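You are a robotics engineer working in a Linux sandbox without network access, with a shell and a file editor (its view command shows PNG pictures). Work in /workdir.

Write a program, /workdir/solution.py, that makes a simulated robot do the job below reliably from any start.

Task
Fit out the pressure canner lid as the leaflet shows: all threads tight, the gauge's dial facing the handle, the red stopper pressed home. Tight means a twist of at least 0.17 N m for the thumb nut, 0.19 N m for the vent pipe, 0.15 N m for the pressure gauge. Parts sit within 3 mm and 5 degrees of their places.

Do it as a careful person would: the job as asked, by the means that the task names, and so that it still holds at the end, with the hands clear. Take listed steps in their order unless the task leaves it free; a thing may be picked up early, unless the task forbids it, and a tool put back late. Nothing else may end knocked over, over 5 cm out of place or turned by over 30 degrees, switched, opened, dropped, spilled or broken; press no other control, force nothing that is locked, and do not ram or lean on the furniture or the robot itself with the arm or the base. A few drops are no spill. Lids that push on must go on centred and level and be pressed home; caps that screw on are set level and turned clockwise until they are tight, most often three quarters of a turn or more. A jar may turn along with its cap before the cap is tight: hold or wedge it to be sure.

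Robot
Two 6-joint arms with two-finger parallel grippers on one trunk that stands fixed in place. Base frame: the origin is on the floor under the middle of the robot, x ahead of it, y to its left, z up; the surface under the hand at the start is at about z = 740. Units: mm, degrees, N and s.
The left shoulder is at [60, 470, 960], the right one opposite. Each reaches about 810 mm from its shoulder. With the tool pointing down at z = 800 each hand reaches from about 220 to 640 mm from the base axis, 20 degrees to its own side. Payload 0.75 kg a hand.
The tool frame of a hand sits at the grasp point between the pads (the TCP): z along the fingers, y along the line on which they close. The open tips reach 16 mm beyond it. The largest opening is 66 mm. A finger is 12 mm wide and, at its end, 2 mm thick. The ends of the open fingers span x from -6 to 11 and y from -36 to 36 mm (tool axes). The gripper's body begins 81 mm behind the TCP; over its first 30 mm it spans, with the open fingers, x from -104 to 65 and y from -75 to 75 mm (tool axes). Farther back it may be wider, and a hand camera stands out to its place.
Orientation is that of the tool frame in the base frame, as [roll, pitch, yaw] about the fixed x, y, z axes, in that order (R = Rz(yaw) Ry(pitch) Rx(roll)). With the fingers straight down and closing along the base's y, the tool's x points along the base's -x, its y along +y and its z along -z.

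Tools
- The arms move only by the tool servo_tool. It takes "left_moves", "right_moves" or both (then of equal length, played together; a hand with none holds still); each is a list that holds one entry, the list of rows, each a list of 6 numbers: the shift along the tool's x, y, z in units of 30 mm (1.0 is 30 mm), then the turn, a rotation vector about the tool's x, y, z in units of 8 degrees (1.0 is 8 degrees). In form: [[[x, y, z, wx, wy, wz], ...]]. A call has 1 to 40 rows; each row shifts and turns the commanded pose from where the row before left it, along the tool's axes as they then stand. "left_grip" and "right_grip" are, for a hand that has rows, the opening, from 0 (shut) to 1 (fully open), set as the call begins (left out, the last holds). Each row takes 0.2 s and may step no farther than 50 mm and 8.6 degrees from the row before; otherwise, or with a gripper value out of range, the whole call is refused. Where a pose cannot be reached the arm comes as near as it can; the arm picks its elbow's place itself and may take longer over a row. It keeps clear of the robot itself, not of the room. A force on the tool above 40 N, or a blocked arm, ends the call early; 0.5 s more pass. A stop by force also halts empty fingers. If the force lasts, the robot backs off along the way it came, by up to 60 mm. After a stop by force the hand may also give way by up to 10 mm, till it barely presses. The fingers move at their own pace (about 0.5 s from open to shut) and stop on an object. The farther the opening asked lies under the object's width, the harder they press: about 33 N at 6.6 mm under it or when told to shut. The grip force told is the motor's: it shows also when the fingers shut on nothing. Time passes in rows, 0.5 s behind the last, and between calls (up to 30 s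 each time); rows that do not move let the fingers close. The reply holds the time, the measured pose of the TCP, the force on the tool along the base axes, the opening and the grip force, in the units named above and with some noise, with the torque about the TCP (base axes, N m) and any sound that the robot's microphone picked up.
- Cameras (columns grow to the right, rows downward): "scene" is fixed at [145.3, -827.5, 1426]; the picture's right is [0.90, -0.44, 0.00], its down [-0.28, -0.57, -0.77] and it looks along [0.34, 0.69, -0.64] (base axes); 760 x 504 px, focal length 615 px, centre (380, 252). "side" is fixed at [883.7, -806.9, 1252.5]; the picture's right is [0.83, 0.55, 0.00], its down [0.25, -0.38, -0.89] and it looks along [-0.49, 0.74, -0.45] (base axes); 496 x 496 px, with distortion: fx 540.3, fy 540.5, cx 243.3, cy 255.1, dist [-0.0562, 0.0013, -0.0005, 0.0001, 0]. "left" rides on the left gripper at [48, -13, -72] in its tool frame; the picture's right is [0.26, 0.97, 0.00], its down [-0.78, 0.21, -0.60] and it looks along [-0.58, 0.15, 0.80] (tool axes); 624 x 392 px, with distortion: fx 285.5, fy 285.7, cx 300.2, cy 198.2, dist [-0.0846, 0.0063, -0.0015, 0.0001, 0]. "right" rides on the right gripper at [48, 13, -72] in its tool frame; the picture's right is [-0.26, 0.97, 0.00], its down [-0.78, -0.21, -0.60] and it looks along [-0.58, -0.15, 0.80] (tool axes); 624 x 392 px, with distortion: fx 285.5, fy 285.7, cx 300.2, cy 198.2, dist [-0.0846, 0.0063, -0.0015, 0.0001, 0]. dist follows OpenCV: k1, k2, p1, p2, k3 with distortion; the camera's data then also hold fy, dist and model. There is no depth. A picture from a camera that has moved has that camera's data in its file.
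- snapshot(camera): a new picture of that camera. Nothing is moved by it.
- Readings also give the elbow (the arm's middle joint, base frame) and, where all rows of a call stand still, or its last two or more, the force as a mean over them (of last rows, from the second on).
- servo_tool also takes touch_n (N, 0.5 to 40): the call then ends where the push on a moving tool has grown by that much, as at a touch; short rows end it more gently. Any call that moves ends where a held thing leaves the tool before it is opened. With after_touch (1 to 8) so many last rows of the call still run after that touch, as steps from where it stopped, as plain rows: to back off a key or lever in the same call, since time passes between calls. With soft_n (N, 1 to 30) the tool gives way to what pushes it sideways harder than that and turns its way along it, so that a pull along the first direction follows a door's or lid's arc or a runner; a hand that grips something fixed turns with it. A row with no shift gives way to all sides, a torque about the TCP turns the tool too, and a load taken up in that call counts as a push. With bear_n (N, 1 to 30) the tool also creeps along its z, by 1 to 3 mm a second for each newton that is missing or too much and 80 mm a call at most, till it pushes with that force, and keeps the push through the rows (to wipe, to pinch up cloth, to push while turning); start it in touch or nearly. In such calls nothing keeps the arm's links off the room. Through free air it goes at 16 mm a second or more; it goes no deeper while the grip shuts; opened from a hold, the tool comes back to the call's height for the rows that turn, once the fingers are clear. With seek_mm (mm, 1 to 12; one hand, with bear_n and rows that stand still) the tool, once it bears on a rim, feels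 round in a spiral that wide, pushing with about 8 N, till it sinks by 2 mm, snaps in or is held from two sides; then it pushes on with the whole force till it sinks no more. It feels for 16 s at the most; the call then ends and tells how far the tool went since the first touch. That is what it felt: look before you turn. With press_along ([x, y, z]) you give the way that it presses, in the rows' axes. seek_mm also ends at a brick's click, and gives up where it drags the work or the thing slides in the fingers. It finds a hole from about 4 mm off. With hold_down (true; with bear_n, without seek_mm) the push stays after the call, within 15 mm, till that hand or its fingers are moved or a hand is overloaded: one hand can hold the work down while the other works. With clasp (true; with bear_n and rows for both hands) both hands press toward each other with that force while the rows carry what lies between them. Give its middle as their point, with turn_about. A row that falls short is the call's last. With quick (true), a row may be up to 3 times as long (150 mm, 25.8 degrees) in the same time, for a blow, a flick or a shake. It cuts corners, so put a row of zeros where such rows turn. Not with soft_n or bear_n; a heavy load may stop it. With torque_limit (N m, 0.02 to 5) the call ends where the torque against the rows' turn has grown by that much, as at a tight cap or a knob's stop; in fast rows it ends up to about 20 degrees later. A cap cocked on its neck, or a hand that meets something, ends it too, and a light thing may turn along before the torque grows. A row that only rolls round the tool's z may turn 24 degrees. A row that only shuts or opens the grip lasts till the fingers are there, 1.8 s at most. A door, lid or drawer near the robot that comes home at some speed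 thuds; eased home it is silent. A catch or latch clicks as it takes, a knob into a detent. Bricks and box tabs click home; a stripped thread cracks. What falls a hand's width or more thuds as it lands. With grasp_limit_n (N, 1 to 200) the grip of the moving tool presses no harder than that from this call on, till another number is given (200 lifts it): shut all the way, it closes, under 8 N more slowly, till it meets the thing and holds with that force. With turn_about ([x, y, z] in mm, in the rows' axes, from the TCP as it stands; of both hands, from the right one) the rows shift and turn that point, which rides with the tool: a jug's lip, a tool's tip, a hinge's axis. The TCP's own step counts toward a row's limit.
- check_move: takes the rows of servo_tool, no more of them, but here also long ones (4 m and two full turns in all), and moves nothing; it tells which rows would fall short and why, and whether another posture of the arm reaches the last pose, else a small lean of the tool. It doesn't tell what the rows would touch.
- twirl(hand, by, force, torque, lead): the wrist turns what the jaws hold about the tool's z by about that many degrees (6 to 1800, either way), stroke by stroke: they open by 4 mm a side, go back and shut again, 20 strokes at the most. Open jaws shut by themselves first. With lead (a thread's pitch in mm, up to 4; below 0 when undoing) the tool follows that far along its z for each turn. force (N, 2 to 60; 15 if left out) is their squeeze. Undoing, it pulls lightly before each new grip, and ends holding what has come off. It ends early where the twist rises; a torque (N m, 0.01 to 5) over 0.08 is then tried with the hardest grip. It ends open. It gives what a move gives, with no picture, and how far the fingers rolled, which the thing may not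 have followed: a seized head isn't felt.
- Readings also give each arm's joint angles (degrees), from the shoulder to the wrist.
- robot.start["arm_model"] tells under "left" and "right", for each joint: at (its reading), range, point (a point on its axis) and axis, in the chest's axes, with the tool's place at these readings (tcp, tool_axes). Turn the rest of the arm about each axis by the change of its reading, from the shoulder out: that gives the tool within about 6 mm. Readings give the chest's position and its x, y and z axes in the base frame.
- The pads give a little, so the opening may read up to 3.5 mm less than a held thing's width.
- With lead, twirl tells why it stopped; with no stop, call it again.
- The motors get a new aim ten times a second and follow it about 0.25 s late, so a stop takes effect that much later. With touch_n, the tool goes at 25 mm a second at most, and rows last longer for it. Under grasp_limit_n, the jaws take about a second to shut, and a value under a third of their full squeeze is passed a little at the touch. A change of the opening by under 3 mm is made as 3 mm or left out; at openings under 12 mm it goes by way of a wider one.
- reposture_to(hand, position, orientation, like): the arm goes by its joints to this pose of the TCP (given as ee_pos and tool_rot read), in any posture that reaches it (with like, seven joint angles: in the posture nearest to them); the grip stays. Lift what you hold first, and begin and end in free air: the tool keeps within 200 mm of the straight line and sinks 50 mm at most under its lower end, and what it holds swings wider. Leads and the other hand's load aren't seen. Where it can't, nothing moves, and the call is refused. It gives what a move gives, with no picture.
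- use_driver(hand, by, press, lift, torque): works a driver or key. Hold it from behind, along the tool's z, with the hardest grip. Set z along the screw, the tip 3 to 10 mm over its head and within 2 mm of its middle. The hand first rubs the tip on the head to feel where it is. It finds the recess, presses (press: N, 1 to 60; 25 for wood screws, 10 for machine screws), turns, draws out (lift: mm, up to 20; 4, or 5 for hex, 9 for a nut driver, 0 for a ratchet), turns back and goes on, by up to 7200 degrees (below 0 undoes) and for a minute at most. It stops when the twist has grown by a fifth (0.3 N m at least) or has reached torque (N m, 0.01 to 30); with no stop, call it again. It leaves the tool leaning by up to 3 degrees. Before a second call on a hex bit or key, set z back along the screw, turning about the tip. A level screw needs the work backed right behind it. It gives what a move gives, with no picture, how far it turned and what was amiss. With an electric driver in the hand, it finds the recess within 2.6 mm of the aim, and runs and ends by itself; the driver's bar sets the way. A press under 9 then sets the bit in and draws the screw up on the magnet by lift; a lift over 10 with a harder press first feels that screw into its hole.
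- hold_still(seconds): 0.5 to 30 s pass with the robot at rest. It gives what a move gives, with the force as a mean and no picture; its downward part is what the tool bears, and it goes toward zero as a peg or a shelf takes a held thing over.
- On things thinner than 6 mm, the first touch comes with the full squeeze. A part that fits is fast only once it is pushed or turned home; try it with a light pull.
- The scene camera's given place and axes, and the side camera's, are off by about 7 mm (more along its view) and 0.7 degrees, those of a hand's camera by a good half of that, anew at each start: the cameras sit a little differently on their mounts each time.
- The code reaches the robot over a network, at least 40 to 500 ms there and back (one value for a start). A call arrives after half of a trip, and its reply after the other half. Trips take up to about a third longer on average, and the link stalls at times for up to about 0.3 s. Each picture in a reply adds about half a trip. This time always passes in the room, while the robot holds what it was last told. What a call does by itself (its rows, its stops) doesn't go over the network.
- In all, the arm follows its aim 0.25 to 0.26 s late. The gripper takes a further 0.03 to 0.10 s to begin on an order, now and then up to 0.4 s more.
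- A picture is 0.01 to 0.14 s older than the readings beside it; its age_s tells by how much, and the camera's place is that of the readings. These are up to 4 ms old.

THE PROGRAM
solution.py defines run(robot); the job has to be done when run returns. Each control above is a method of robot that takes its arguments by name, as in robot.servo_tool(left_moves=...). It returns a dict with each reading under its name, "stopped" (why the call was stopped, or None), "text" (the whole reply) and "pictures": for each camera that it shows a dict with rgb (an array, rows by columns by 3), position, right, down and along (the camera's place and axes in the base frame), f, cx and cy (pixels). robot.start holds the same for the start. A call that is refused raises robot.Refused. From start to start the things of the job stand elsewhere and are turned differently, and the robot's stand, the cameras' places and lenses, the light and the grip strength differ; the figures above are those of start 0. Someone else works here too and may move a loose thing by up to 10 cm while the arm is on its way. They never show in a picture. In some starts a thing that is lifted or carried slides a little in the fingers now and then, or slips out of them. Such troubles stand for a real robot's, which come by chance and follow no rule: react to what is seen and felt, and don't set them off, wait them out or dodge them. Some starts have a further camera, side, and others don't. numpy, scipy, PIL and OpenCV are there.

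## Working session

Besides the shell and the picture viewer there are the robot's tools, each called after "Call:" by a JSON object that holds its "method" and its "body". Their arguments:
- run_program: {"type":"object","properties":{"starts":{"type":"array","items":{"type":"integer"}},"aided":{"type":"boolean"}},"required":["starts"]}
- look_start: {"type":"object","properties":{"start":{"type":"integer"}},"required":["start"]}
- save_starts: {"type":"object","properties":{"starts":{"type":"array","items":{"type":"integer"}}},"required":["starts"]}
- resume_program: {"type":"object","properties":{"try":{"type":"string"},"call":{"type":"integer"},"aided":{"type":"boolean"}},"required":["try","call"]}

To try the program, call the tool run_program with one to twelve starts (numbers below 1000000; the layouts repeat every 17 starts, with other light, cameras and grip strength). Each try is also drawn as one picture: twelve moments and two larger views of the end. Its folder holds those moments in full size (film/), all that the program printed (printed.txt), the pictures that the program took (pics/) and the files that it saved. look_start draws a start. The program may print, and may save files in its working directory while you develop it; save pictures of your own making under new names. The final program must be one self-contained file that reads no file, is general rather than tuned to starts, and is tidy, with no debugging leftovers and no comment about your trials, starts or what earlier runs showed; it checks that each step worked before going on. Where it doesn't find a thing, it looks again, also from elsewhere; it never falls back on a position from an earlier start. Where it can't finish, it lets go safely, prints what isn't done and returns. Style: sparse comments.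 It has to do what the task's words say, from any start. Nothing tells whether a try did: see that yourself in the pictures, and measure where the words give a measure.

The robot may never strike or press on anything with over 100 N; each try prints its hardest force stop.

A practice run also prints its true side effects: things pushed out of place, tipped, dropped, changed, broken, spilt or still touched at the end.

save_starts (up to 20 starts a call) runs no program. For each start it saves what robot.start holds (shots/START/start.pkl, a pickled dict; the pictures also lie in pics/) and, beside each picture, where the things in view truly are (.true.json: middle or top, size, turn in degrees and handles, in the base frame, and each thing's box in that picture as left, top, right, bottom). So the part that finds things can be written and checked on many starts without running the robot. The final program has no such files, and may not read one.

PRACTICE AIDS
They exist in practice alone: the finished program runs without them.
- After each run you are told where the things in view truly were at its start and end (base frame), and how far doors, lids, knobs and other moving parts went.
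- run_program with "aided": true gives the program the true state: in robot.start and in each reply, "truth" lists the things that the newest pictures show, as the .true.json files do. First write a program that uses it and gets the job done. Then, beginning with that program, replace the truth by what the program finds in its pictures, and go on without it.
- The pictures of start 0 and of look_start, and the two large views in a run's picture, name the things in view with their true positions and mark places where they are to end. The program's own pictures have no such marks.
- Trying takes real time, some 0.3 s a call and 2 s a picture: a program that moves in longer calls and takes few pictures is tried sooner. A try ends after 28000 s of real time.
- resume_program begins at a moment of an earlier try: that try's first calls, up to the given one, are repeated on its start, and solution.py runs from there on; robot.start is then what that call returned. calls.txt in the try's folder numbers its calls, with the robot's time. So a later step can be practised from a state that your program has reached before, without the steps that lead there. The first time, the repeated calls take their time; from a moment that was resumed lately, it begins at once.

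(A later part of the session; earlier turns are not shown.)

```bash
cd /workdir; cat src/g_scene.py src/h_plan.py
```

```text
# ---------------------------------------------------------------- what lies where

class Part:
    """One part: where it is, the arm that holds it, and its pose in that hand or on the lid."""

    def __init__(self, kind):
        self.kind, self.place, self.on_lid = kind, None, None
        self.arm = self.in_hand = self.hand = self.down = None
        self.tries, self.to_go = 0, 0.0  # tries at putting it on; degrees until its thread should be tight

    @property
    def middle(self):
        return apply(self.place, self.kind.middle)


def raised(heights, shape):
    """A height map of 1 mm cells with these solids on it."""
    heights = heights.copy()
    for solid in shape:
        low, high = (np.clip(c - CORNER, 0, EXTENT).astype(int)
                     for c in (solid.corners[:, :2].min(0), solid.corners[:, :2].max(0) + 2))
        window = np.s_[low[0]:high[0], low[1]:high[1]]
        heights[window] = np.maximum(heights[window], solid.top(*(np.mgrid[window] + CORNER[:, None, None])))
    return heights


def look_up(image, points):
    cells = np.rint(points[..., :2] - CORNER).astype(int).clip(0, np.array(EXTENT) - 1)
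    return image[cells[..., 0], cells[..., 1]]


class Scene:
    """The table, the boards, the lid and the parts."""

    def __init__(self):
        self.parts = [Part(kind) for kind in KINDS for _ in range(kind.count)]
        self.lid = self.table = self.floor = None
        self.ground = np.full(EXTENT, TABLE_Z + 120, np.float32)

    def place_lid(self, place):
        self.lid = place
        for part in self.parts:
            if part.on_lid is not None:
                part.place = place @ part.on_lid

    def over_lid(self, place):
        return self.lid is not None and place is not None and norm((place - self.lid)[:2, 3]) < LID_RADIUS

    def lid_shape(self, without=None):
        """The lid with what is on it, in its own frame."""
        return LID + [solid for part in self.parts if part.on_lid is not None and part is not without
                      for solid in moved(part.kind.shape, part.on_lid)]

    def loose_shape(self, without=None):
        return [solid for part in self.parts if part.place is not None and part.on_lid is None and not part.arm
                and part is not without for solid in moved(part.kind.shape, part.place)]

    def heights(self, without=None):
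        if self.lid is None:
            return self.ground
        return raised(self.ground, moved(self.lid_shape(without), self.lid) + self.loose_shape(without))

    def read(self, views):
        """Finds everything that is neither held nor fitted in a set of views."""
        tones = votes(views, BOARD_Z - 2)
        self.place_lid(find_lid(views, tones, self.lid_shape()))
        boards = find_boards(views, tones) if self.table is None else []
        if self.table is None:
            self.map_ground(tones, boards)
        for part in self.parts:
            if part.on_lid is None and not part.arm:
                part.place = None
        for kind in KINDS:
            self.find(kind, views)
        for board in boards:
            self.add_fixtures(board, tones)

    def bare(self):
        """The heights of what a part may lie on."""
        return raised(self.floor, moved(LID_BODY, self.lid))

    def map_ground(self, tones, boards):
        """The bare table, and the heights of what else stands on it: the white leaflet counts as a ramp."""
        level_z = np.mean([self.lid[2, 3]] + [board[2, 3] + TABLE_Z - BOARD_Z for board in boards])
        self.floor = raised(np.full(EXTENT, level_z, np.float32), [s for board in boards for s in moved(BOARD, board)])
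        covered = self.bare()[::CELL, ::CELL] > level_z + 1
        known = ndimage.binary_opening((tones[TONE['table']] > 0.45) | ndimage.binary_dilation(covered, iterations=3), disc(3))
        known = ndimage.binary_propagation(covered, mask=known)
        hull = cv2.fillConvexPoly(np.zeros(known.shape, np.uint8), cv2.convexHull(np.argwhere(known)[:, ::-1].astype(np.int32)), 1)
        strange = ndimage.binary_opening(~known & (np.maximum.accumulate(known, 0) > 0), disc(12))
        white = strange & (ndimage.uniform_filter(tones[TONE['steel']], 9) > 0.4)
        white = ndimage.binary_opening(white, disc(12))
        run = np.cumsum(strange & (np.maximum.accumulate(white, 0) > 0), 0) * CELL
        extra = np.maximum(1.45 * run + 15 * (run > 0), 65 * strange)
        self.ground = self.floor + np.kron(extra, np.ones((CELL, CELL))).astype(np.float32)
        self.table = (hull > 0) & ~strange

    def add_fixtures(self, board, tones):
        washers = np.array([p.place[:3, 3] for p in self.parts if p.kind is WASHER and p.place is not None] + [0 * EZ])
        ways = [board, board @ spun(180.0)]
        racks = [way for way in ways if np.linalg.norm(apply(way, WASHER_STANDS)[:, None] - washers, axis=2).min() < 6]
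        plain = np.kron(tones[TONE['board']], np.ones((CELL, CELL)))
        pegs = min((moved(PEG, way) for way in ways), key=lambda peg: look_up(plain, edge_points(peg)).mean())
        self.ground = raised(self.ground, moved(WASHER_RACK, racks[0]) if racks else pegs)

    def find(self, kind, views, near=None):
        """Looks for the missing parts of a kind, anywhere or only near a point."""
        missing = [part for part in self.parts if part.kind is kind and part.place is None]
        if not missing:
            return
        ground, others = self.bare()[::CELL, ::CELL], moved(self.lid_shape()[len(LID_BODY):], self.lid) + self.loose_shape()
        free = ndimage.binary_dilation(self.table, iterations=12) & (raised(0 * self.ground, others)[::CELL, ::CELL] == 0)
        cells = [cell for cell in patches(kind, ground, views, free) if near is None or norm(GRID[cell] - near[:2]) < 150]
        finds = []
        for rank, cell in enumerate(cells[:14 if kind is PIPE else 6]):
            place, score = search_part(kind, GRID[cell], ground[cell], views, near is not None and rank < 2)
            if score > 0.85 * kind.sure and gap(others, apply(place, [kind.middle, kind.mark])) > 0:
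                finds.append((score, place))
            finds = [f for f in finds if not any(g[0] > f[0] and norm(apply(f[1] - g[1], kind.middle)) < 16 for g in finds)]
            if sum(score > kind.sure for score, _ in finds) >= len(missing):
                break
        for part, (score, place) in zip(missing, sorted(finds, key=lambda f: -f[0])):
            part.place = place
            note('found', kind.name, score, part.middle, tilt(place))


# ---------------------------------------------------------------- choosing grasps

PAD = 1.5
BODY = [block((-108, 70), (-80, 80), (-115, -76), spacing=14), block((32, 66), (-30, 30), (-80, -57), spacing=10),
        rod(50, -250, -115, sides=8, spacing=30)]
PALM = np.array(list(itertools.product(range(-95, 60, 15), range(-60, 61, 15), [-76])))
PASSING, SET_DOWN, LID_MOVE = 6.0, 5.0, 6.0


@functools.lru_cache(None)
class Hand:
    """The room that a hand takes while it opens from a width."""

    def __init__(self, width):
        self.width, self.opening = width, min(width + 12, FULL_OPENING)
        self.shape = fingers(width, self.opening - width) + BODY
        self.points = np.vstack([edge_points(self.shape), PALM])

    def gap_to(self, other, tools):
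        """The gap to another hand, for each of its poses in this hand's frame."""
        return np.minimum(gap(self.shape, apply(tools, other.points[::2])), gap(other.shape, apply(inverse(tools), self.points[::2])))


class Relief:
    """Tells how much room there is over a height map."""

    def __init__(self, heights):
        self.tight, self.loose = (cv2.dilate(np.float32(heights), np.uint8(disc(r))) for r in (1.5, 5.5))
        self.wide = cv2.dilate(self.loose, np.ones((21, 21), np.uint8))

    def room(self, tools, points, margin='loose'):
        points = apply(tools, points)
        return (points[..., 2] - look_up(getattr(self, margin), points)).min(-1)

    def cost(self, tools, points):
        tight, loose = self.room(tools, points, 'tight'), self.room(tools, points)
        return np.where(tight < -0.7, np.inf, 0.5 * (2 - tight).clip(0) + 0.2 * (1 - loose).clip(0, 10))


class Grasp:
    """A way to hold a part, but for the spins that leave the part the same."""

    def __init__(self, hold, rank, side, lean, shallow):
        self.middle, closing, width = hold
        depth = (4.5, 10.5)[shallow] if width > 50 else (10.5, 13.5)[shallow]
        self.tool = pose(self.middle, pointing_down(heading(closing) - side, lean)) @ pose([-PAD, 0, -depth])
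        self.hand, self.side, self.lean, self.screws = Hand(width), side, abs(lean), rank == 0 and lean == 0
        self.cost = 0.3 * rank + 0.9 * shallow


@functools.lru_cache(None)
def grasps(kind):
    every = [Grasp(hold, rank, side, lean, shallow) for rank, hold in enumerate(kind.holds)
             for side in ((90, -90) if kind is GAUGE else (90,)) for lean in range(-180, 180, 15) for shallow in (0, 1)]
    return [g for g in every if gap(Hand(g.hand.width + 2).shape, apply(inverse(g.tool), kind.points)) > -0.3]


def passing_costs(kind, tool, hand):
    """For a hand that holds a part at this tool pose: the cost of each grasp of the other hand, and its pose."""
    quarters = kind.spins[::6] if kind.round else kind.spins
    if kind.round:
        quarters = spun(heading(tool[:3, 1]) - 90) @ quarters
    costs, poses = [], []
    for grasp in grasps(kind):
        tools, cost = quarters @ grasp.tool, np.full(len(quarters), np.inf)
        apart = tools[:, :3, 2] @ tool[:3, 2] < 0.3
        if apart.any():
            room = hand.gap_to(grasp.hand, inverse(tool) @ tools[apart])
            cost[apart] = np.where(room < 1.5, np.inf, PASSING + grasp.cost + 8 / room.clip(1, 12))
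        costs.append(cost.min())
        poses.append(tools[cost.argmin()])
    return np.array(costs), poses


@functools.lru_cache(None)
def passing_table(kind):
    return np.array([passing_costs(kind, grasp.tool, grasp.hand)[0] for grasp in grasps(kind)])


def passed_on(kind, costs, times):
    """The least cost of each grasp of each arm, where the part may be taken anew so many times:
    from the other hand or, a nut, after it has been stood on something."""
    stands = np.array([0 if kind is NUT and grasp.lean <= 45 else np.inf for grasp in grasps(kind)])
    for _ in range(times):
        stood = SET_DOWN + stands + min((own + stands).min() for own in costs.values())
        costs = {arm: np.min([own, stood, (passing_table(kind) + other).min(1)], 0)
                 for (arm, own), other in zip(costs.items(), reversed(costs.values()))}
    return costs


def reach_costs(arm, tools):
    """What speaks against each pose: lean, and the joints' ends, there and a little higher."""
    lean = np.degrees(np.arccos((-tools[..., 2, 2]).clip(-1, 1)))
    cost, some = np.full(lean.shape, np.inf), lean < 58
    if some.any():
        cost[some] = 2 * (arm.model.strain(tools[some]) + arm.model.strain(shifted(tools[some], 40 * EZ))) + (lean[some] / 30) ** 2
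    return cost


def pose_costs(arm, tools, hand, relief):
    """The same, with the things in the way."""
    cost = reach_costs(arm, tools)
    some = np.isfinite(cost)
    if some.any():
        cost[some] += relief.cost(tools[some], hand.points)
    return cost


def stroke_costs(arm, tools):
    """What speaks against poses that leave the wrist little room to start a thread."""
    return (-30 - arm.side * arm.chain.solve(tools)[..., 5]).clip(0) / 12


def goal_costs(arm, tools, hand, relief, threaded):
    return pose_costs(arm, tools, hand, relief) + threaded * stroke_costs(arm, tools)


def level_frame(kind, place):
    """The pose of a part, a round one spun so that its y axis is level."""
    return pose(place[:3, 3], frame_along(place[:3, 2], EZ if tilt(place) % 180 > 3 else EX)) if kind.round else place


def pick_options(arm, part, relief):
    """For each grasp: its least cost, and the tool's pose. The handle may be taken a little askew."""
    place, costs, poses = level_frame(part.kind, part.place), [], []
    banks = np.array([0, 6, -6, 12, -12, 17, -17] if part.kind is HANDLE else [0])
    for grasp in grasps(part.kind):
        askew = pose(grasp.middle, rot(np.outer(banks, EY))) @ pose(-np.array(grasp.middle))
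        tools = place @ part.kind.spins[:, None] @ askew @ grasp.tool
        cost = pose_costs(arm, tools, grasp.hand, relief) + grasp.cost + np.abs(banks) / 3
        costs.append(cost.min())
        poses.append(tools.reshape(-1, 4, 4)[cost.argmin()])
    return np.array(costs), poses


def delivery_costs(arms, kind, goals, threaded, relief):
    """For each grasp of each arm, the cost of bringing a part to the best of its goals."""
    return {arm: np.array([goal_costs(arm, goals @ g.tool, g.hand, relief, threaded).min() if g.screws or not threaded
                           else np.inf for g in grasps(kind)]) for arm in arms}


def meeting(part, taker, taken, hands, lid, relief):
    """The pose of a held part at which the other arm can best take it; `taken` is that tool's pose on the part."""
    giver, given = part.arm, inverse(part.in_hand)
    turns = np.array(list(itertools.product((0, -25, 25), (0, -25, 25), range(0, 360, 20))), float)
    ways = (rot(turns[:, :1] * EZ) @ rot(turns[:, 1:2] * EX) @ frame_along(giver.side * EY) @ rot(turns[:, 2:] * EZ)
            @ frame_along(taken[:3, 2] - given[:3, 2]).T)
    spots = np.array([[max(lid[0, 3] + ahead, 380), lid[1, 3] / 2, z] for ahead in (0, -50) for z in (860, 890, 920, 950, 990)])
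    places = (pose(spots[:, None], ways) @ pose(-part.kind.middle)).reshape(-1, 4, 4)
    cost = places[:, 2, 3] / 60 + 2 * (places @ taken @ taker.model.mount())[:, 2, 2].clip(-0.3)
    for arm, grip, hand in zip((giver, taker), (given, taken), hands):
        for back in (0, 90):
            tools = places @ grip @ pose(-back * EZ)
            cost += 2 * arm.model.strain(tools)
            some = np.isfinite(cost)
            cost[some] += np.where(relief.room(tools[some], hand.points[::3]) < 20, np.inf, 0)
    return places[cost.argmin()] if np.isfinite(cost.min()) else None


def viewpoint(arms, point, relief, earlier, far=False):
    """An arm and a tool pose from which to see a point well, and from another side than the earlier views."""
    turns = np.array([pointing_down(facing, lean) for facing in range(0, 360, 20) for lean in (0, 18, 36)])
    spots = np.array([[-8, 0, 60], [-25, 0, 90], [-70, 0, 110], [-130, 0, 150]])[2 * far:]
    tools = (pose(point, turns)[:, None] @ pose(-spots)).reshape(-1, 4, 4)
    costs = []
    for arm in arms:
        sight = (tools @ arm.model.mount())[:, :3, 3] - point
        line = point + unit(sight)[:, None] * np.arange(28, 130, 3)[:, None]
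        cost = (2 * arm.model.strain(tools) + np.linalg.norm(sight, axis=1) / 40 + 8 * np.abs(unit(sight)[:, 2] - 0.78)
                + np.abs(arm.chain.solve(tools) - arm.q).max(1) / 150 + 5 * (line[..., 2] < look_up(relief.loose, line)).any(1))
        for view in earlier:
            cost += 12 * (unit(sight) @ unit(view.eye - point) - 0.6).clip(0) + 1.5 * (view.model is not arm.model)
        costs.append(np.where(relief.room(tools, Hand(FULL_OPENING).points[::2]) < 15, np.inf, cost))
    if not np.isfinite(np.min(costs)):
        raise Trouble('no camera can get a look there')
    which, best = np.unravel_index(np.argmin(costs), np.shape(costs))
    return arms[which], tools[best]
```

```bash
cd /workdir; cat src/i_bench.py src/j_handling.py
```

```text
# ---------------------------------------------------------------- getting about, and looking

PARK = (250, 450, 1030, 0, 0, 0)
# x, y, z, facing, lean and bank of the left hand; the right hand's are their mirror images.
SURVEY = [(340, 420, 970, -30, -10, -25), (380, 410, 990, -90, -25, -5), (420, 460, 980, -90, -5, -5),
          (520, 280, 980, -60, -30, 25), (490, 230, 950, -80, -15, 15), (450, 10, 930, -80, 35, -10),
          (260, 0, 970, -100, -15, 0), (380, 0, 1010, 30, -30, -25), (450, 160, 990, 50, -30, -10),
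          (430, 330, 1010, 50, -25, -25), (250, 100, 980, -20, -5, -5), (230, 80, 960, 20, 35, -25)]


def mirrored(arm, x, y, z, facing, lean, bank):
    return pose([x, y * arm.side, z], rot(facing * arm.side * EZ) @ rot(bank * arm.side * EX) @ pointing_down(0, lean))


def back(distance):
    return pose(-distance * EZ)


def hide(view, shape, place):
    """Leaves out of a view what a shape covers."""
    view.clear, view.layers = view.clear & ~paint(view, shape, place, 4), None


class Bench:
    """Both arms in the scene."""

    def __init__(self, robot):
        self.arms, self.scene = [Arm(robot, hand) for hand in HANDS], Scene()

    def other(self, arm):
        return self.arms[arm is self.arms[0]]

    def held(self, arm):
        return next((part for part in self.scene.parts if part.arm is arm), None)

    def relief(self, without=None):
        return Relief(self.scene.heights(without))

    def travel(self, arm, goal, opening=None, together=False):
        """Goes to a pose by the joints, as low as things and the other hand allow."""
        other, part, relief = self.other(arm), self.held(arm), self.relief()
        if not together:
            self.park(other)
        hand, end, ways = Hand(round(min(opening or arm.opening, 54))), arm.model.motor_angles(goal), []
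        points = hand.points[::2] if part is None else np.vstack([hand.points[::2], apply(part.in_hand, part.kind.points)])
        for height in (0, 810, 840, 870, 900, 940, 990, 1060):
            corners = [arm.q, arm.lifted(arm.q, height), arm.lifted(end, height), end]
            legs = [(a, b) for a, b in zip(corners, corners[1:]) if np.any(a != b)]
            tools = np.array([arm.tool] + [arm.model.tool(q) for a, b in legs for q in arm.sweep(b, 15, a)])
            near, far = relief.room(tools, points), relief.room(tools, points, 'wide')
            gone, left = (np.linalg.norm(tools[:, :2, 3] - tools[k, :2, 3], axis=1) for k in (0, -1))
            room = np.where(np.minimum(gone, left) > 30, far - 14, near - np.minimum(np.where(gone < left, near[0], near[-1]) - 3, 10))
            room = np.minimum(room, off_plank(tools) + 3)
            if not other.parked:
                apart = Hand(round(min(other.opening, 54))).gap_to(hand, inverse(other.tool) @ tools)
                room = np.minimum(room, apart - min(apart[0], apart[-1], 40) + 5)
            ways.append((room.min(), legs))
            if room.min() > 0:
                break
        room, legs = max(ways, key=lambda way: way[0])
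        note('travel' if room > 0 else 'TIGHT WAY', arm.hand, height, room, goal[:3, 3], end)
        arm.parked = False
        arm.follow([q for a, b in legs for q in arm.sweep(b, 35, a) + [b]], opening, anchor=True)

    def park(self, arm):
        if not arm.parked:
            self.travel(arm, mirrored(arm, *PARK), together=True)
            arm.parked = True

    def lift(self, arm):
        """Raises a hand with what it holds, straight up as far as a stud may reach."""
        up = list(arm.line(shifted(arm.tool, (55 if self.scene.over_lid(arm.tool) else 25) * EZ), 7))
        arm.follow(up + arm.sweep(arm.lifted(up[-1], arm.model.tool(up[-1])[2, 3] + 20), 12, up[-1]), free=False, rest=1)

    def look(self, arm):
        view = arm.look()
        mask_fingers(view, 5)
        return view

    def look_round(self):
        """Views of the whole table from both hands."""
        views = []
        for arm in self.arms:
            for place in SURVEY:
                self.travel(arm, mirrored(arm, *place), None if self.held(arm) else FULL_OPENING)
                views.append(self.look(arm))
                views[-1].reading = np.array(arm.reply[arm.hand + '_ee_pos'])
                if self.held(arm):
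                    hide(views[-1], self.held(arm).kind.shape, arm.tool @ self.held(arm).in_hand)
        self.park(self.arms[1])
        return views

    def calibrate(self, views):
        for arm in self.arms:
            own = [view for view in views if view.model is arm.model]
            arm.model.camera_offset = np.mean([view.given[:3, 3] - view.reading for view in own], 0)
        for view in views:
            view.update()
        points, seen = feature_tracks(views, [cv2.erode(view.clear, np.uint8(disc(7))) > 0 for view in views])
        if len(points) < 60:
            raise Trouble('the cameras see too little to be calibrated')
        misses = adjust(views, points, seen)
        note('calibrated', len(points), np.median(misses), (misses < 1.2).mean())
        if np.median(misses) > 1:
            raise Trouble('the views do not agree')
        for arm in self.arms:
            arm.model.grey = middle_grey([view for view in views if view.model is arm.model])

    def close_looks(self, point, earlier=(), arms=None):
        """Two more views of a point."""
        views, relief = list(earlier), self.relief()
        for _ in range(2):
            arm, tool = viewpoint(arms or [a for a in self.arms if not self.held(a)], point, relief, views)
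            self.travel(arm, tool, None if self.held(arm) else FULL_OPENING)
            views.append(self.look(arm))
            if self.held(arm):
                hide(views[-1], self.held(arm).kind.shape, arm.tool @ self.held(arm).in_hand)
        return views

    def locate(self, part):
        """Sees closely how a loose part lies. Where it is not as last seen, looks around there, then everywhere."""
        scene, kind = self.scene, part.kind
        for attempt in range(5):
            if part.place is None:
                scene.read(self.look_round())
                if part.place is None:
                    continue
            last, mark = part.middle, apply(part.place, kind.mark)
            views = self.close_looks(last)
            known = search(kind.shape, [part.place], views, 4, 3, 5)
            place, score = search_part(kind, mark[:2], look_up(scene.bare(), mark), views, known[1] < kind.sure)
            note('locate', kind.name, known[1], score, apply(known[0] - part.place, kind.middle), tilt(part.place), tilt(known[0]), tilt(place))
            if known[1] > score - 0.03:
                place, score = right_way_round(kind, known[0], views), known[1]
            part.place = place if score > 0.85 * kind.sure else None
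            if part.place is not None:
                return views
            if attempt < 3:
                self.look_near(part, last, views)
        raise Trouble('the %s is not to be found' % kind.name)

    def look_near(self, part, point, views=()):
        """Looks for a lost part around a point."""
        views, relief = list(views), self.relief()
        for turn in (0, 90, 180, 270):
            spot = np.r_[point[:2], BOARD_Z] + 45 * bearing(turn)
            arm, tool = viewpoint([a for a in self.arms if not self.held(a)], spot, relief, views[-1:], far=True)
            self.travel(arm, tool, FULL_OPENING)
            views.append(self.look(arm))
        self.scene.find(part.kind, views, point)

    def sight_lid(self, views, point):
        """Tells whether the lid is found in views, near where it was."""
        scene, shape = self.scene, self.scene.lid_shape()
        place, share = fit_lid(shape, scene.lid, views, point, 7, 5)
        if share < 0.58:
            wide = fit_lid(shape, scene.lid, views, point, 28, 30)[0]
            place, share = max((place, share), fit_lid(shape, wide, views, point, 4, 5), key=lambda f: f[1])
        note('lid', share, apply(place - scene.lid, point), turn_between(place, scene.lid))
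        if share > 0.45:
            scene.place_lid(place)
        return share > 0.45

    def find_lid(self, point=LID_TOP * EZ, arms=None):
        views = self.close_looks(apply(self.scene.lid, point), arms=arms)
        if not self.sight_lid(views, point):
            self.scene.read(self.look_round())
        return views

    def check_hold(self, part, fresh=False):
        """Sees how a part sits in the fingers: just taken it may lie a little aside, later it may have slid down or swung.
        Returns the view, with the part left out."""
        arm, kind = part.arm, part.kind
        if abs(arm.opening - part.hand.width) > 6:
            raise Trouble('the %s has slipped out' % kind.name)
        view = self.look(arm)
        pad, down = view.tool @ pose([PAD, 0, 11]), -view.tool[2, :3]
        way = cross(EY, apply(inverse(pad), view.eye)) if fresh else down + part.down
        axes = pad[:3, :3] @ rot(heading(way[::-2]) * EY)
        on_pad, shifts = inverse(pad) @ view.tool @ part.in_hand, np.outer(steps(3 if fresh else 9, 1), axes[:, 2])
        turns = [(0.03, [bank, 0, 0]) for bank in ((0, -6, 6, -12, 12, -17, 17) if kind is HANDLE else (0,))]
        turns += [(0.12 + abs(swing) / 600, [0, swing, 0]) for swing in (-8, 8, -16, 16, -26, 26)]
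        shape, starts, found = moved(kind.shape, on_pad), [(0.0, pad)], []
        for margin, turn in turns:
            start = pad @ pose(rotation=rot(turn))
            starts.append((margin, shifted(start, shifts[match(shape, start, view, shifts).argmax()])))
        for margin, start in starts:
            place, share, _ = fit(shape, start, [view], (0.15, 0.6, 2, 1.5, 2 if fresh else 0.7, 1.5), REACHES[2:], axes)
            found.append((share / 2 + match(shape, place, view)[0] - margin, place))
        score, place = max(found, key=lambda f: f[0])
        note('hold', kind.name, 'fresh' * fresh, score, apply(inverse(view.tool) @ place @ on_pad, kind.middle), (inverse(pad) @ place)[:3, 3], rotvec((inverse(pad) @ place)[:3, :3]), arm.opening)
        if score > 0.4:
            part.in_hand = inverse(view.tool) @ place @ on_pad
        part.place, part.down = view.tool @ part.in_hand, down
        keep(view, kind.shape, part.place)
        hide(view, kind.shape, part.place)
        return view


# ---------------------------------------------------------------- picking up and passing on

def pinched(kind, place, grasp):
    """A part's pose in the hand once the fingers have centred and squared it; `place` is that before."""
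    closing = place[:3, :3] @ grasp.tool[:3, 1]
    if kind.round:
        closing = unit(EY - place[1, 2] * place[:3, 2])
    middle = apply(place, grasp.middle)
    return shifted(turned(place, np.degrees(cross(closing * np.sign(closing[1]), EY)), middle), -middle[1] * EY)


def respun(kind, place, like):
    """A part's pose, with the spin that a symmetric part leaves open set as in another pose."""
    turn = heading(place[:3, :3].T @ like[:3, 0])
    return place @ spun(turn if kind.round else 180.0 * (abs(turn) > 90))


def along_sight(place, view, point, height):
    """A pose, shifted along the line of sight until one of its points is at this height."""
    point = apply(place, point)
    return shifted(place, (point - view.eye) * (height - point[2]) / (point - view.eye)[2])


class Handling(Bench):
    """Gets a part into a hand that can bring it to its goal."""

    def fetch(self, part, goals, threaded):
        kind = part.kind
        for _ in range(6):
            if not part.arm:
                self.pick(part, goals, threaded)
            arm, given, relief = part.arm, inverse(part.in_hand), self.relief()
            direct, lean = goal_costs(arm, goals @ given, part.hand, relief, threaded).min(), angle_between(given[:3, 2], -EZ)
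            if threaded and (lean > 12 or norm(apply(given, 11 * EZ)[:2]) > 7):
                direct = np.inf
            note('direct', arm.hand, direct, lean)
            if direct < SET_DOWN + 1:
                return
            delivery = delivery_costs(self.arms, kind, goals, threaded, relief)
            taker = min(self.arms, key=lambda a: delivery[a].min())
            stood = SET_DOWN + delivery[taker].min() if kind is NUT and lean < 52 else np.inf
            costs, poses = passing_costs(kind, given, part.hand)
            costs += passed_on(kind, delivery, 1)[self.other(arm)]
            worthwhile = [k for k in np.argsort(costs)[:8] if costs[k] < min(direct, stood)]
            if not any(self.hand_over(part, grasps(kind)[k], poses[k]) for k in worthwhile):
                if direct <= min(stood, 30):
                    return
                self.put_down(part, taker)
        raise Trouble('the %s cannot be brought into a fitting grasp' % kind.name)

    def pick(self, part, goals, threaded):
        kind, views = part.kind, self.locate(part)
        relief = self.relief(part)
        options = {arm: pick_options(arm, part, relief) for arm in self.arms}
        onward = passed_on(kind, delivery_costs(self.arms, kind, goals, threaded, relief), 2)
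        costs = np.array([options[arm][0] + onward[arm] for arm in self.arms])
        which, k = np.unravel_index(costs.argmin(), costs.shape)
        arm, cost = self.arms[which], costs.min()
        if not np.isfinite(cost):
            raise Trouble('no grasp gets the %s to its place' % kind.name)
        grasp, grip = grasps(kind)[k], inverse(part.place) @ options[arm][1][k]
        note('pick', kind.name, arm.hand, cost, grasp.middle, 'lean', angle_between((part.place @ grip)[:3, 2], -EZ), angle_between(grip[:3, 2], -EZ))
        self.travel(arm, part.place @ grip @ back(30), grasp.hand.opening + 6)
        view = self.look(arm)
        place, score = search(kind.shape, [part.place], [view], 4, 0, 1)
        place = along_sight(place, view, kind.middle, part.middle[2])
        if score < 0.6 * kind.sure:
            raise Trouble('the %s is no longer where it was' % kind.name)
        place = fit(kind.shape, shifted(part.place, apply(place - part.place, kind.middle)), [view], (2, 2, 0.1, 0.3, 0.3, 2), REACHES[2:])[0]
        note('last look', score, apply(place - part.place, kind.middle), turn_between(place, part.place))
        part.place = respun(kind, place, part.place) if kind.round else place
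        keep(view, kind.shape, part.place)
        self.take(arm, part, grasp, part.place @ grip)
        self.check_hold(part, fresh=True)
        self.lift(arm)
        self.check_hold(part)

    def close_on(self, arm, grasp, tool, name):
        """Goes round a thing with open fingers, and shuts them. Returns the tool's pose before that."""
        arm.move(tool @ back(12), 8, grasp.hand.opening)
        arm.settle(tool @ back(12), 12 * EZ, 1.5, 3, 2)
        arm.move(tool, 4, free=False)
        arm.settle(tool, 12 * EZ, 1.3, 1.5, 2)
        if norm(apply(arm.tool - tool, 12 * EZ)) > 6:
            raise Trouble('the fingers do not get round the %s' % name)
        before = arm.tool
        arm.grip(0)
        note('shut', apply(inverse(tool) @ before, 12 * EZ) - 12 * EZ, arm.opening, grasp.hand.width)
        if not -5 < arm.opening - grasp.hand.width < 3:
            arm.grip(grasp.hand.opening)
            arm.move(tool @ back(35), 8)
            raise Trouble('the fingers did not close on the %s' % name)
        return before

    def take(self, arm, part, grasp, tool):
        tool = self.close_on(arm, grasp, tool, part.kind.name)
        part.arm, part.hand, part.in_hand = arm, grasp.hand, pinched(part.kind, inverse(tool) @ part.place, grasp)
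        part.down = -tool[2, :3]

    def release(self, part, distance=40):
        arm = part.arm
        arm.grip(part.hand.opening)
        part.arm, part.place = None, arm.tool @ part.in_hand
        arm.move(arm.tool @ back(distance), 8, free=False)

    def hand_over(self, part, grasp, taken):
        """Passes a part to the other hand, which sees for itself where the part is."""
        giver, taker, kind = part.arm, self.other(part.arm), part.kind
        place = meeting(part, taker, taken, (part.hand, grasp.hand), self.scene.lid, self.relief())
        if place is None:
            return False
        note('hand over', kind.name, giver.hand, place[:3, 3], grasp.middle, angle_between(taken[:3, 2], -EZ), angle_between(taken[:3, 2], inverse(part.in_hand)[:3, 2]))
        self.travel(giver, place @ inverse(part.in_hand))
        self.check_hold(part)
        shape = kind.shape + moved(fingers(giver.opening), inverse(part.in_hand))
        self.travel(taker, part.place @ taken @ back(90), grasp.hand.opening + 6, together=True)
        # A first view with the wrist turned aside gives the depth.
        asides = part.place @ taken @ back(90) @ spun(np.array([90.0, -90, 60, -60, 30, -30, 0]))
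        free = np.isfinite(taker.model.strain(asides)) & (part.hand.gap_to(grasp.hand, inverse(giver.tool) @ asides) > 20)
        free &= (self.relief().room(asides, grasp.hand.points) > 12) & (np.abs(taker.chain.solve(asides)[:, 5] - taker.q[5]) < 120)
        taker.move(asides[free.argmax() if free.any() else -1], 20, rest=1)
        views = [self.look(taker)]
        taker.move(part.place @ taken @ back(90), 20)
        taker.anchor()
        for distance, reach in ((55, 13), (28, 3)):
            taker.move(part.place @ taken @ back(distance), 12, rest=1)
            views.append(self.look(taker))
            place, score = search(shape, [part.place], views, reach, reach, 1.5)
            note('sees', score, apply(place - part.place, kind.middle), turn_between(place, part.place), free)
            keep(views[-1], shape, place)
            if score < 0.4:
                raise Trouble('the %s is not seen in the other hand' % kind.name)
            part.place = respun(kind, place, part.place)
        opening = part.hand.opening
        self.take(taker, part, grasp, part.place @ taken)
        giver.grip(opening)
        giver.move(giver.tool @ back(80), 10)
        self.check_hold(part, fresh=True)
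        self.park(giver)
        return True

    def put_down(self, part, taker):
        """Lays a held part, upright if that can be, on a flat spot where the taker can get it from above."""
        arm, kind, scene, relief = part.arm, part.kind, self.scene, self.relief()
        heights, size = relief.tight[::CELL, ::CELL], np.ptp(kind.points, axis=0).max() / 2
        high, low = (pick(heights, footprint=disc((size + more) / CELL))
                     for pick, more in ((ndimage.maximum_filter, 22), (ndimage.minimum_filter, 8)))
        flat = (ndimage.binary_erosion(scene.table, iterations=15) & (high - low < 1.5) & (high < TABLE_Z + 45))[::3, ::3]
        spots = level(heights)[::3, ::3][flat]
        given, places = inverse(part.in_hand), []
        for rest in kind.rests:
            attitudes = pose(rotation=rot(rest * EY)) @ spun(np.arange(0.0, 360, 15 if kind.round else 180))
            attitude = attitudes[(attitudes @ given)[:, 2, 2].argmin()] @ pose(-kind.middle)
            places.append(spun(np.arange(0.0, 360, 30)) @ shifted(attitude, -apply(attitude, kind.points)[:, 2].min() * EZ))
        places = pose(spots)[:, None] @ np.vstack(places)
        above = pose(spots + 20 * EZ)[:, None] @ spun(np.arange(0.0, 360, 60)) @ pose(rotation=pointing_down(0))
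        cost = (reach_costs(arm, places @ given) + reach_costs(taker, above).min(1)[:, None].clip(max=20)
                + 4 * (places[..., 2, 2] < 0.9) + np.linalg.norm(spots - scene.lid[:3, 3], axis=1)[:, None] / 200)
        places = places.reshape(-1, 4, 4)[np.argsort(cost, None)[:200]]
        cost = np.sort(cost, None)[:200] + relief.cost(shifted(places, 3 * EZ) @ given, part.hand.points)
        if not np.isfinite(cost.min(initial=np.inf)):
            raise Trouble('there is no room to put the %s down' % kind.name)
        place = places[cost.argmin()]
        note('put down', kind.name, cost.min(), place[:3, 3], tilt(place))
        self.travel(arm, shifted(place, 25 * EZ) @ given)
        self.check_hold(part)
        arm.move(shifted(place, 6 * EZ) @ inverse(part.in_hand), 6)
        arm.move(shifted(place, -2 * EZ) @ inverse(part.in_hand), 2.5, free=False)
        self.release(part)
```

```bash
cd /workdir; cat src/m_job.py src/e_parts.py; cat dev/rec.py dev/mk.sh dev/e15.py dev/n.sh dev/f.sh dev/ed.py
```

```text
# ---------------------------------------------------------------- the job

class Job(Staging):
    """Works through the leaflet's steps."""

    def __init__(self, robot):
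        super().__init__(robot)
        self.home, self.begun, self.done = None, None, []
        self.upset, self.redone, self.faults = False, 0, []

    def work(self):
        going = self.persist(self.survey, 4)
        while going and len(self.done) < len(SITES):
            going = self.persist(self.step, 10)
        for action in (self.empty_hands, self.return_lid, self.park_both):
            self.persist(action, 3)
        for fault in self.faults + ['the %s is not fitted' % site.name for site in SITES if site not in self.done]:
            print('Not done:', fault)

    def persist(self, action, times):
        """Tries something again after trouble. Tells whether it got done."""
        for _ in range(times):
            try:
                if self.upset:
                    self.recover()
                action()
                return True
            except Exception as trouble:
                note('TROUBLE', trouble if isinstance(trouble, Trouble) else traceback.format_exc())
                print('Setback:', trouble)
                self.upset = True
        return False

    def survey(self):
        for arm in self.arms:
            arm.anchor()
        views = self.look_round()
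        self.calibrate(views)
        self.scene.read(views)
        self.home = self.scene.lid
        stash(self, 'read')

    def work_left(self):
        """The open sites in their order, each with a part. Of two like steps, the easier comes first."""
        sites = [site for site in SITES if site not in self.done]
        parts = [part for part in self.scene.parts if part.on_lid is None]
        pairs = [(site, part) for site in sites[:1 + (sites[0].kind in (NUT, WASHER))] for part in parts
                 if part.kind is site.kind is sites[0].kind]
        if self.begun and (self.begun[1].arm or self.scene.over_lid(self.begun[1].place)):
            pairs = [self.begun]

        def cost(pair):
            return np.inf if pair[1].place is None else self.site_costs(*pair, self.scene.lid[None])[0]

        work = [min(pairs, key=cost) if len(pairs) > 1 else pairs[0]]
        for site in sites:
            if site is not work[0][0]:
                work.append((site, next(p for p in parts if p.kind is site.kind and p not in dict(work).values())))
        return work

    def step(self):
        """Does the next step, or what is left of it."""
        work, arm = self.work_left(), None
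        site, part = self.begun = work[0]
        note('STEP', site.name)
        if part.on_lid is None:
            if self.done and not part.arm:
                self.stage(work, self.home)
            self.fetch(part, self.goals(site), site.twist > 0)
            stash(self, 'held ' + site.name)
            arm = self.insert(part, site)
        if arm and not site.twist:
            self.let_go(arm, part.hand)
        if not (arm and site.twist):
            self.examine(part, site)
        if site.twist:
            self.screw(arm, part, site)
            self.check_thread(part, site)
        if site.kind is STOPPER:
            snapped = self.press(part, site)
            if self.examine(part, site)[2, 3] > site.home + 1.8 + snapped:
                raise Trouble('the stopper is not home')
        self.done.append(site)
        self.begun = None
        stash(self, 'done ' + site.name)

    def check_thread(self, part, site):
        """A thread that came tight after its full count is home. Others get a look, as does the gauge's dial."""
        if part.kind is not GAUGE and abs(part.to_go) < 40:
            return
        seen = self.examine(part, site)
        high, askew = seen[2, 3] > site.home + 2.4, part.kind is GAUGE and abs(heading(seen[:3, 0])) > 4
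        note('thread', part.to_go, high, askew)
        fault = 'the %s %s' % (site.name, 'is tight before it is home' if high else 'does not face the handle')
        if (high or askew) and self.redone < 3:
            self.redone += 1
            if not high:
                self.lead = wrap(-part.to_go)
            self.unscrew(part, site)
            raise Trouble(fault)
        self.faults += [fault] * bool(high or askew)

    def recover(self):
        """Frees both hands after trouble, keeps hold of a loose part, and looks for one that has slipped out."""
        lost = []
        for arm in sorted(self.arms, key=lambda a: bool(self.held(a))):
            part = self.held(arm)
            arm.send([arm.aim])
            if part and abs(arm.opening - part.hand.width) > 6:
                lost.append((part, arm.tool[:3, 3]))
                part.arm = part.place = part = None
            if not arm.parked:
                alone = self.other(arm).parked
                arm.relax()
                with contextlib.suppress(Trouble):
                    if not part:
                        arm.grip(arm.opening + 16)
                        arm.move(arm.tool @ back(30 if alone else 60), 8, free=False)
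                    if alone:
                        self.lift(arm)
            if not arm.aim_known:
                arm.anchor()
        self.upset = False
        for part, point in lost:
            self.look_near(part, point)

    def empty_hands(self):
        for part in self.scene.parts:
            if part.arm:
                self.put_down(part, part.arm)

    def return_lid(self):
        if self.done and not near_enough(self.scene.lid, self.home, 30, 18):
            self.move_lid(self.home, 20, 12)

    def park_both(self):
        for arm in sorted(self.arms, key=lambda a: -a.tool[2, 3]):
            self.park(arm)


# ---------------------------------------------------------------- the lid and its parts

# Each part's frame has its origin at the middle of its foot and z up, as it stands when fitted.
# The lid's x axis points to the gauge's port, and the gauge's points away from its dial.
LID_RADIUS, LID_TOP, BOSS_TOP = 134.8, 36.3, 43.0
STUDS = [np.array([0.0, 58.0, 80.0]), np.array([0.0, -58.0, 80.0])]
GAUGE_PORT, VENT_PORT = np.array([76.0, 0.0, 55.5]), np.array([-72.0, 30.0, 55.5])
SAFETY_PORT = np.array([-66.0, -50.0, 46.0])
DIAL = (0, 0, 46.1)


def mouth(radius, z, at=(0, 0)):
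    return rod(radius, z - 0.06, z + 0.06, None, at, sides=20)


def port(at):
    return [lathed([(14.7, LID_TOP), (13.3, BOSS_TOP)], 'steel', pose([*at[:2], 0])),
            lathed([(4.7, BOSS_TOP), (4.7, at[2] - 1), (4.0, at[2])], 'brass', pose([*at[:2], 0]), 20, 1.0)]


LID_BODY = [lathed([(LID_RADIUS, 0), (LID_RADIUS, 17.2), (107.2, LID_TOP)], 'steel', sides=120, spacing=50)]
LID_FITTINGS = [rod(12.9, LID_TOP, SAFETY_PORT[2], 'steel', SAFETY_PORT[:2]), mouth(5.8, SAFETY_PORT[2], SAFETY_PORT[:2]),
                *port(GAUGE_PORT), *port(VENT_PORT), *(rod(2.8, LID_TOP, s[2], 'steel', s[:2], sides=16) for s in STUDS)]
LID = LID_BODY + LID_FITTINGS

BOARD = [block((-150, 150), (-110, 110), (-10, 0), 'board', 8.0)]
WASHER_STANDS = np.array([[-30.0, 30.0, 7.0], [-30.0, -30.0, 7.0]])
WASHER_RACK = [block((x - 17, x + 17), (y - 5, y + 5), (0, z)) for x, y, z in WASHER_STANDS] + [rod(10, 0, 9, at=(-100, 40))]
PEG = [rod(4.5, 0, 9, at=(95, -30))]


class Kind:
    """A kind of part.
    mark: a tone, and the height and size of a patch that has it.
    rests, leans: its tilts on level ground, and when it lies across a step.
    holds: where the fingers may close: middle, direction, width.
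    symmetry: a turn about its axis that leaves it the same."""

    def __init__(self, name, count, shape, mark, rests, leans, holds, symmetry=15):
        self.name, self.count, self.shape, self.holds = name, count, shape, holds
        self.rests, self.leans = rests, leans
        self.tone, self.mark, self.patch = mark[0], np.array([0, 0, mark[1]], float), mark[2]
        self.sure = {'blue': 1.2, 'red': 1.1}.get(self.tone, 0.9)
        self.points, self.round = edge_points(shape), symmetry < 90
        self.height = self.points[:, 2].max()
        self.middle = self.height / 2 * EZ
        self.spins = spun(np.arange(0.0, 360, symmetry))
        self.flip = pose(self.height * EZ, rot(180 * EY))

    def attitudes(self, tilts, spins=(0,), coarse=1):
        arm = np.linalg.norm(self.points - self.mark, axis=1).max()
        headings = np.linspace(0, 360, int(max(arm / coarse, 10)), endpoint=False)
        return [rot(h * EZ) @ rot(t * EY) @ rot(s * EZ) for t in tilts for s in (spins if t % 180 else [0])
                for h in (headings if t % 180 or not self.round else [0])]


HANDLE = Kind('handle', 1, [block((-10.5, 10.5), (-49, 49), (23, 32), 'dark', 4.0),
                            *(rod(11.8, 0, 34, 'dark', s[:2]) for s in STUDS), *(mouth(3.3, 34, s[:2]) for s in STUDS)],
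              ('dark', 26, 10), (0, 90, 180), (), [((0, y, 27.5), EX, 21) for y in (0, 30, -30)], 180)
NUT = Kind('thumb nut', 2, [lathed([(11.2, 0), (12.2, 1.8), (12.2, 13.8), (11.2, 16)], 'brass'), mouth(3.6, 0)],
           ('brass', 8, 7), (0, 90), (30,), [((0, 0, 8), EY, 24.4)])
WASHER = Kind('washer', 2, [rod(12.5, 0, 4, 'blue'), mouth(5.3, 0), mouth(5.3, 4)],
              ('blue', 3, 9), (0,), (25,), [((0, 0, 3), EY, 25)])
PIPE = Kind('vent pipe', 1, [rod(12.3, 0, 14.4, 'steel'), rod(4, 14.4, 43.5, 'steel', sides=20), mouth(6.0, 0)],
            ('steel', 10, 8), (0, 105), (88, 122), [((0, 0, 7.5), EY, 24.6)])
GAUGE = Kind('gauge', 1, [lathed([(26, -11.3), (28, -9.3), (28, 9.3), (26, 11.3)], 'steel', pose(DIAL, rot(90 * EY)), 48, 4.0),
                          lathed([(11.35, 0), (11.35, 14.4), (5.6, 20.5)], 'brass'), mouth(6.0, 0)],
             ('brass', 9, 7), (90,), (0,), [(DIAL, EY, 56), ((0, 0, 7), EY, 22.7), ((0, 0, 7), EX, 22.7)], 360)
STOPPER = Kind('stopper', 1, [lathed([(10.3, 8), (10.3, 16.2), (5, 18)], 'red'), rod(5.3, 0, 8, 'red', sides=20)],
               ('red', 12, 7), (0, 90, 180), (30, 62), [((0, 0, 13.5), EY, 20.6)])
REGULATOR = Kind('regulator', 1, [rod(18.9, 0, 5, 'steel'), rod(9.4, 5, 28, 'steel'),
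                                  lathed([(9, 28), (9, 42.5), (7, 46)], 'dark')],
                 ('dark', 37, 5), (0, 104), (15,), [((0, 0, 22), EY, 18.8)])
RING = Kind('weight ring', 2, [rod(21, 0, 10, 'brass', sides=48), mouth(10.6, 0), mouth(10.6, 10)],
            ('brass', 7, 14), (0,), (22,), [((0, 0, 6), EY, 42)])
KINDS = [HANDLE, GAUGE, RING, REGULATOR, NUT, WASHER, STOPPER, PIPE]


import pickle, time, traceback
class Rec:
    def __init__(s, robot):
        s.r=robot; s.start=robot.start; s.Refused=robot.Refused; s.log=[]; s.n=0; s.notes=[]; s.clock=0; s.lines=[]; s.kept=[]
    def __getattr__(s, name):
        def f(**k):
            s.n+=1
            r=getattr(s.r,name)(**k)
            d={a:b for a,b in r.items() if a not in('pictures',)}
            d['pictures']={c:{a:b for a,b in p.items() if a!='rgb'} for c,p in r.get('pictures',{}).items()}
            s.log.append((name,k,d)); s.lastreply=r; s.clock=r.get('clock',s.clock)
            if r.get('stopped') or sounds(r): note('!!',r.get('stopped'),sounds(r))
            return r
        return f
    def save(s):
        pickle.dump(dict(log=s.log,notes=s.notes,kept=s.kept,start={a:b for a,b in s.start.items() if a!='pictures'}),open('log.pkl','wb'))
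        open('notes.txt','w').write('\n'.join(s.lines)+'\n')
REC=None
def fmt(x):
    if isinstance(x,(float,np.floating)): return '%.2f'%x
    if isinstance(x,np.ndarray): return '['+' '.join('%.1f'%v for v in x.ravel())+']'
    return str(x)
def note(*a):
    t=' '.join(map(fmt,a))
    if REC is None: print(t)
    else: REC.lines.append('#%d %.0fs %s'%(REC.n,REC.clock,t))
def keep(view,shape,place):
    if REC is not None: REC.kept.append((REC.n,view.project(apply(place,outline(shape,apply(inverse(place),view.eye))[0])).astype(np.float32),place,view.camera))
def sounds(reply):
    return ''.join(l for l in reply['text'].split('\n') if 'sound' in l.lower() or 'heard' in l.lower())
def stash(b,tag):
    """state for resuming"""
    robots=[a.robot for a in b.arms]; replies=[a.reply for a in b.arms]
    st=dict(arms=[dict(values=a.model.values,off=a.model.camera_offset,grey=a.model.grey,band=a.friction.band.copy(),aim=a.aim.copy(),parked=a.parked) for a in b.arms],
            lid=b.scene.lid,parts=[(p.place,p.on_lid,p.arm and p.arm.hand,p.in_hand,p.hand and p.hand.width) for p in b.scene.parts],home=getattr(b,'home',None))
    if not any(n[1]=='ground' for n in REC.notes): REC.notes.append((REC.n,'ground',b.scene.ground.astype(np.float16),b.scene.table,b.scene.floor.astype(np.float16)))
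    REC.notes.append((REC.n,'state',tag,st)); note('== state',tag)
np.set_printoptions(precision=2,suppress=True,linewidth=220)
def run(robot):
    global REC
    r=REC=Rec(robot); t=time.time()
    try: experiment(r)
    except Exception: note(traceback.format_exc()); print(traceback.format_exc()[-700:])
    finally: r.save(); print('calls',r.n,'clock %.0f real %.0f cpu %.0f'%(r.clock,time.time()-t,time.process_time()))
#!/bin/bash
cd /workdir; cat src/*.py dev/rec.py "$@" > solution.py; python3 -c "import ast;ast.parse(open('solution.py').read())"
def experiment(r):
    b=Job(r); b.work(); print('done',len(b.done))
#!/bin/bash
# n.sh run_start pattern [width]
f=/workdir/runs/${1/_/_start}/notes.txt
grep -E "${2:-.}" $f | grep -vE ' travel | == state' | sed -E 's/ [0-9]+s / /; s/(stroke [0-9.]+ [0-9.]+ [^ ]+ ).*(( [^ ]+){5})$/\1..\2/' | cut -c1-${3:-200}
f () 
{ 
    awk -v a=$2 -v b=$3 '{n=substr($1,2)+0; if(n>=a&&n<=b)print}' runs/023_start$1/notes.txt | grep -vE ' travel | == state' | sed -E 's/ [0-9]+s / /; s/(stroke [-0-9.]+ [0-9.]+ [^ ]+ ).*(( [^ ]+){7})$/\1..\2/; s/; the commanded pose is now the measured one//' | cut -c1-${4:-170}
}
import re
def sub(f,a,b):
    f='/workdir/src/'+[x for x in __import__('os').listdir('/workdir/src') if x.startswith(f)][0]
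    s=open(f).read(); assert s.count(a)==1,(f,s.count(a),a); open(f,'w').write(s.replace(a,b))
def between(f,a,b,new):
    """replaces from a up to (not including) b; b None = to the end"""
    f='/workdir/src/'+[x for x in __import__('os').listdir('/workdir/src') if x.startswith(f)][0]
    s=open(f).read(); assert s.count(a)==1,(f,s.count(a),a); i=s.index(a); j=len(s) if b is None else s.index(b,i+1); open(f,'w').write(s[:i]+new+s[j:])
```

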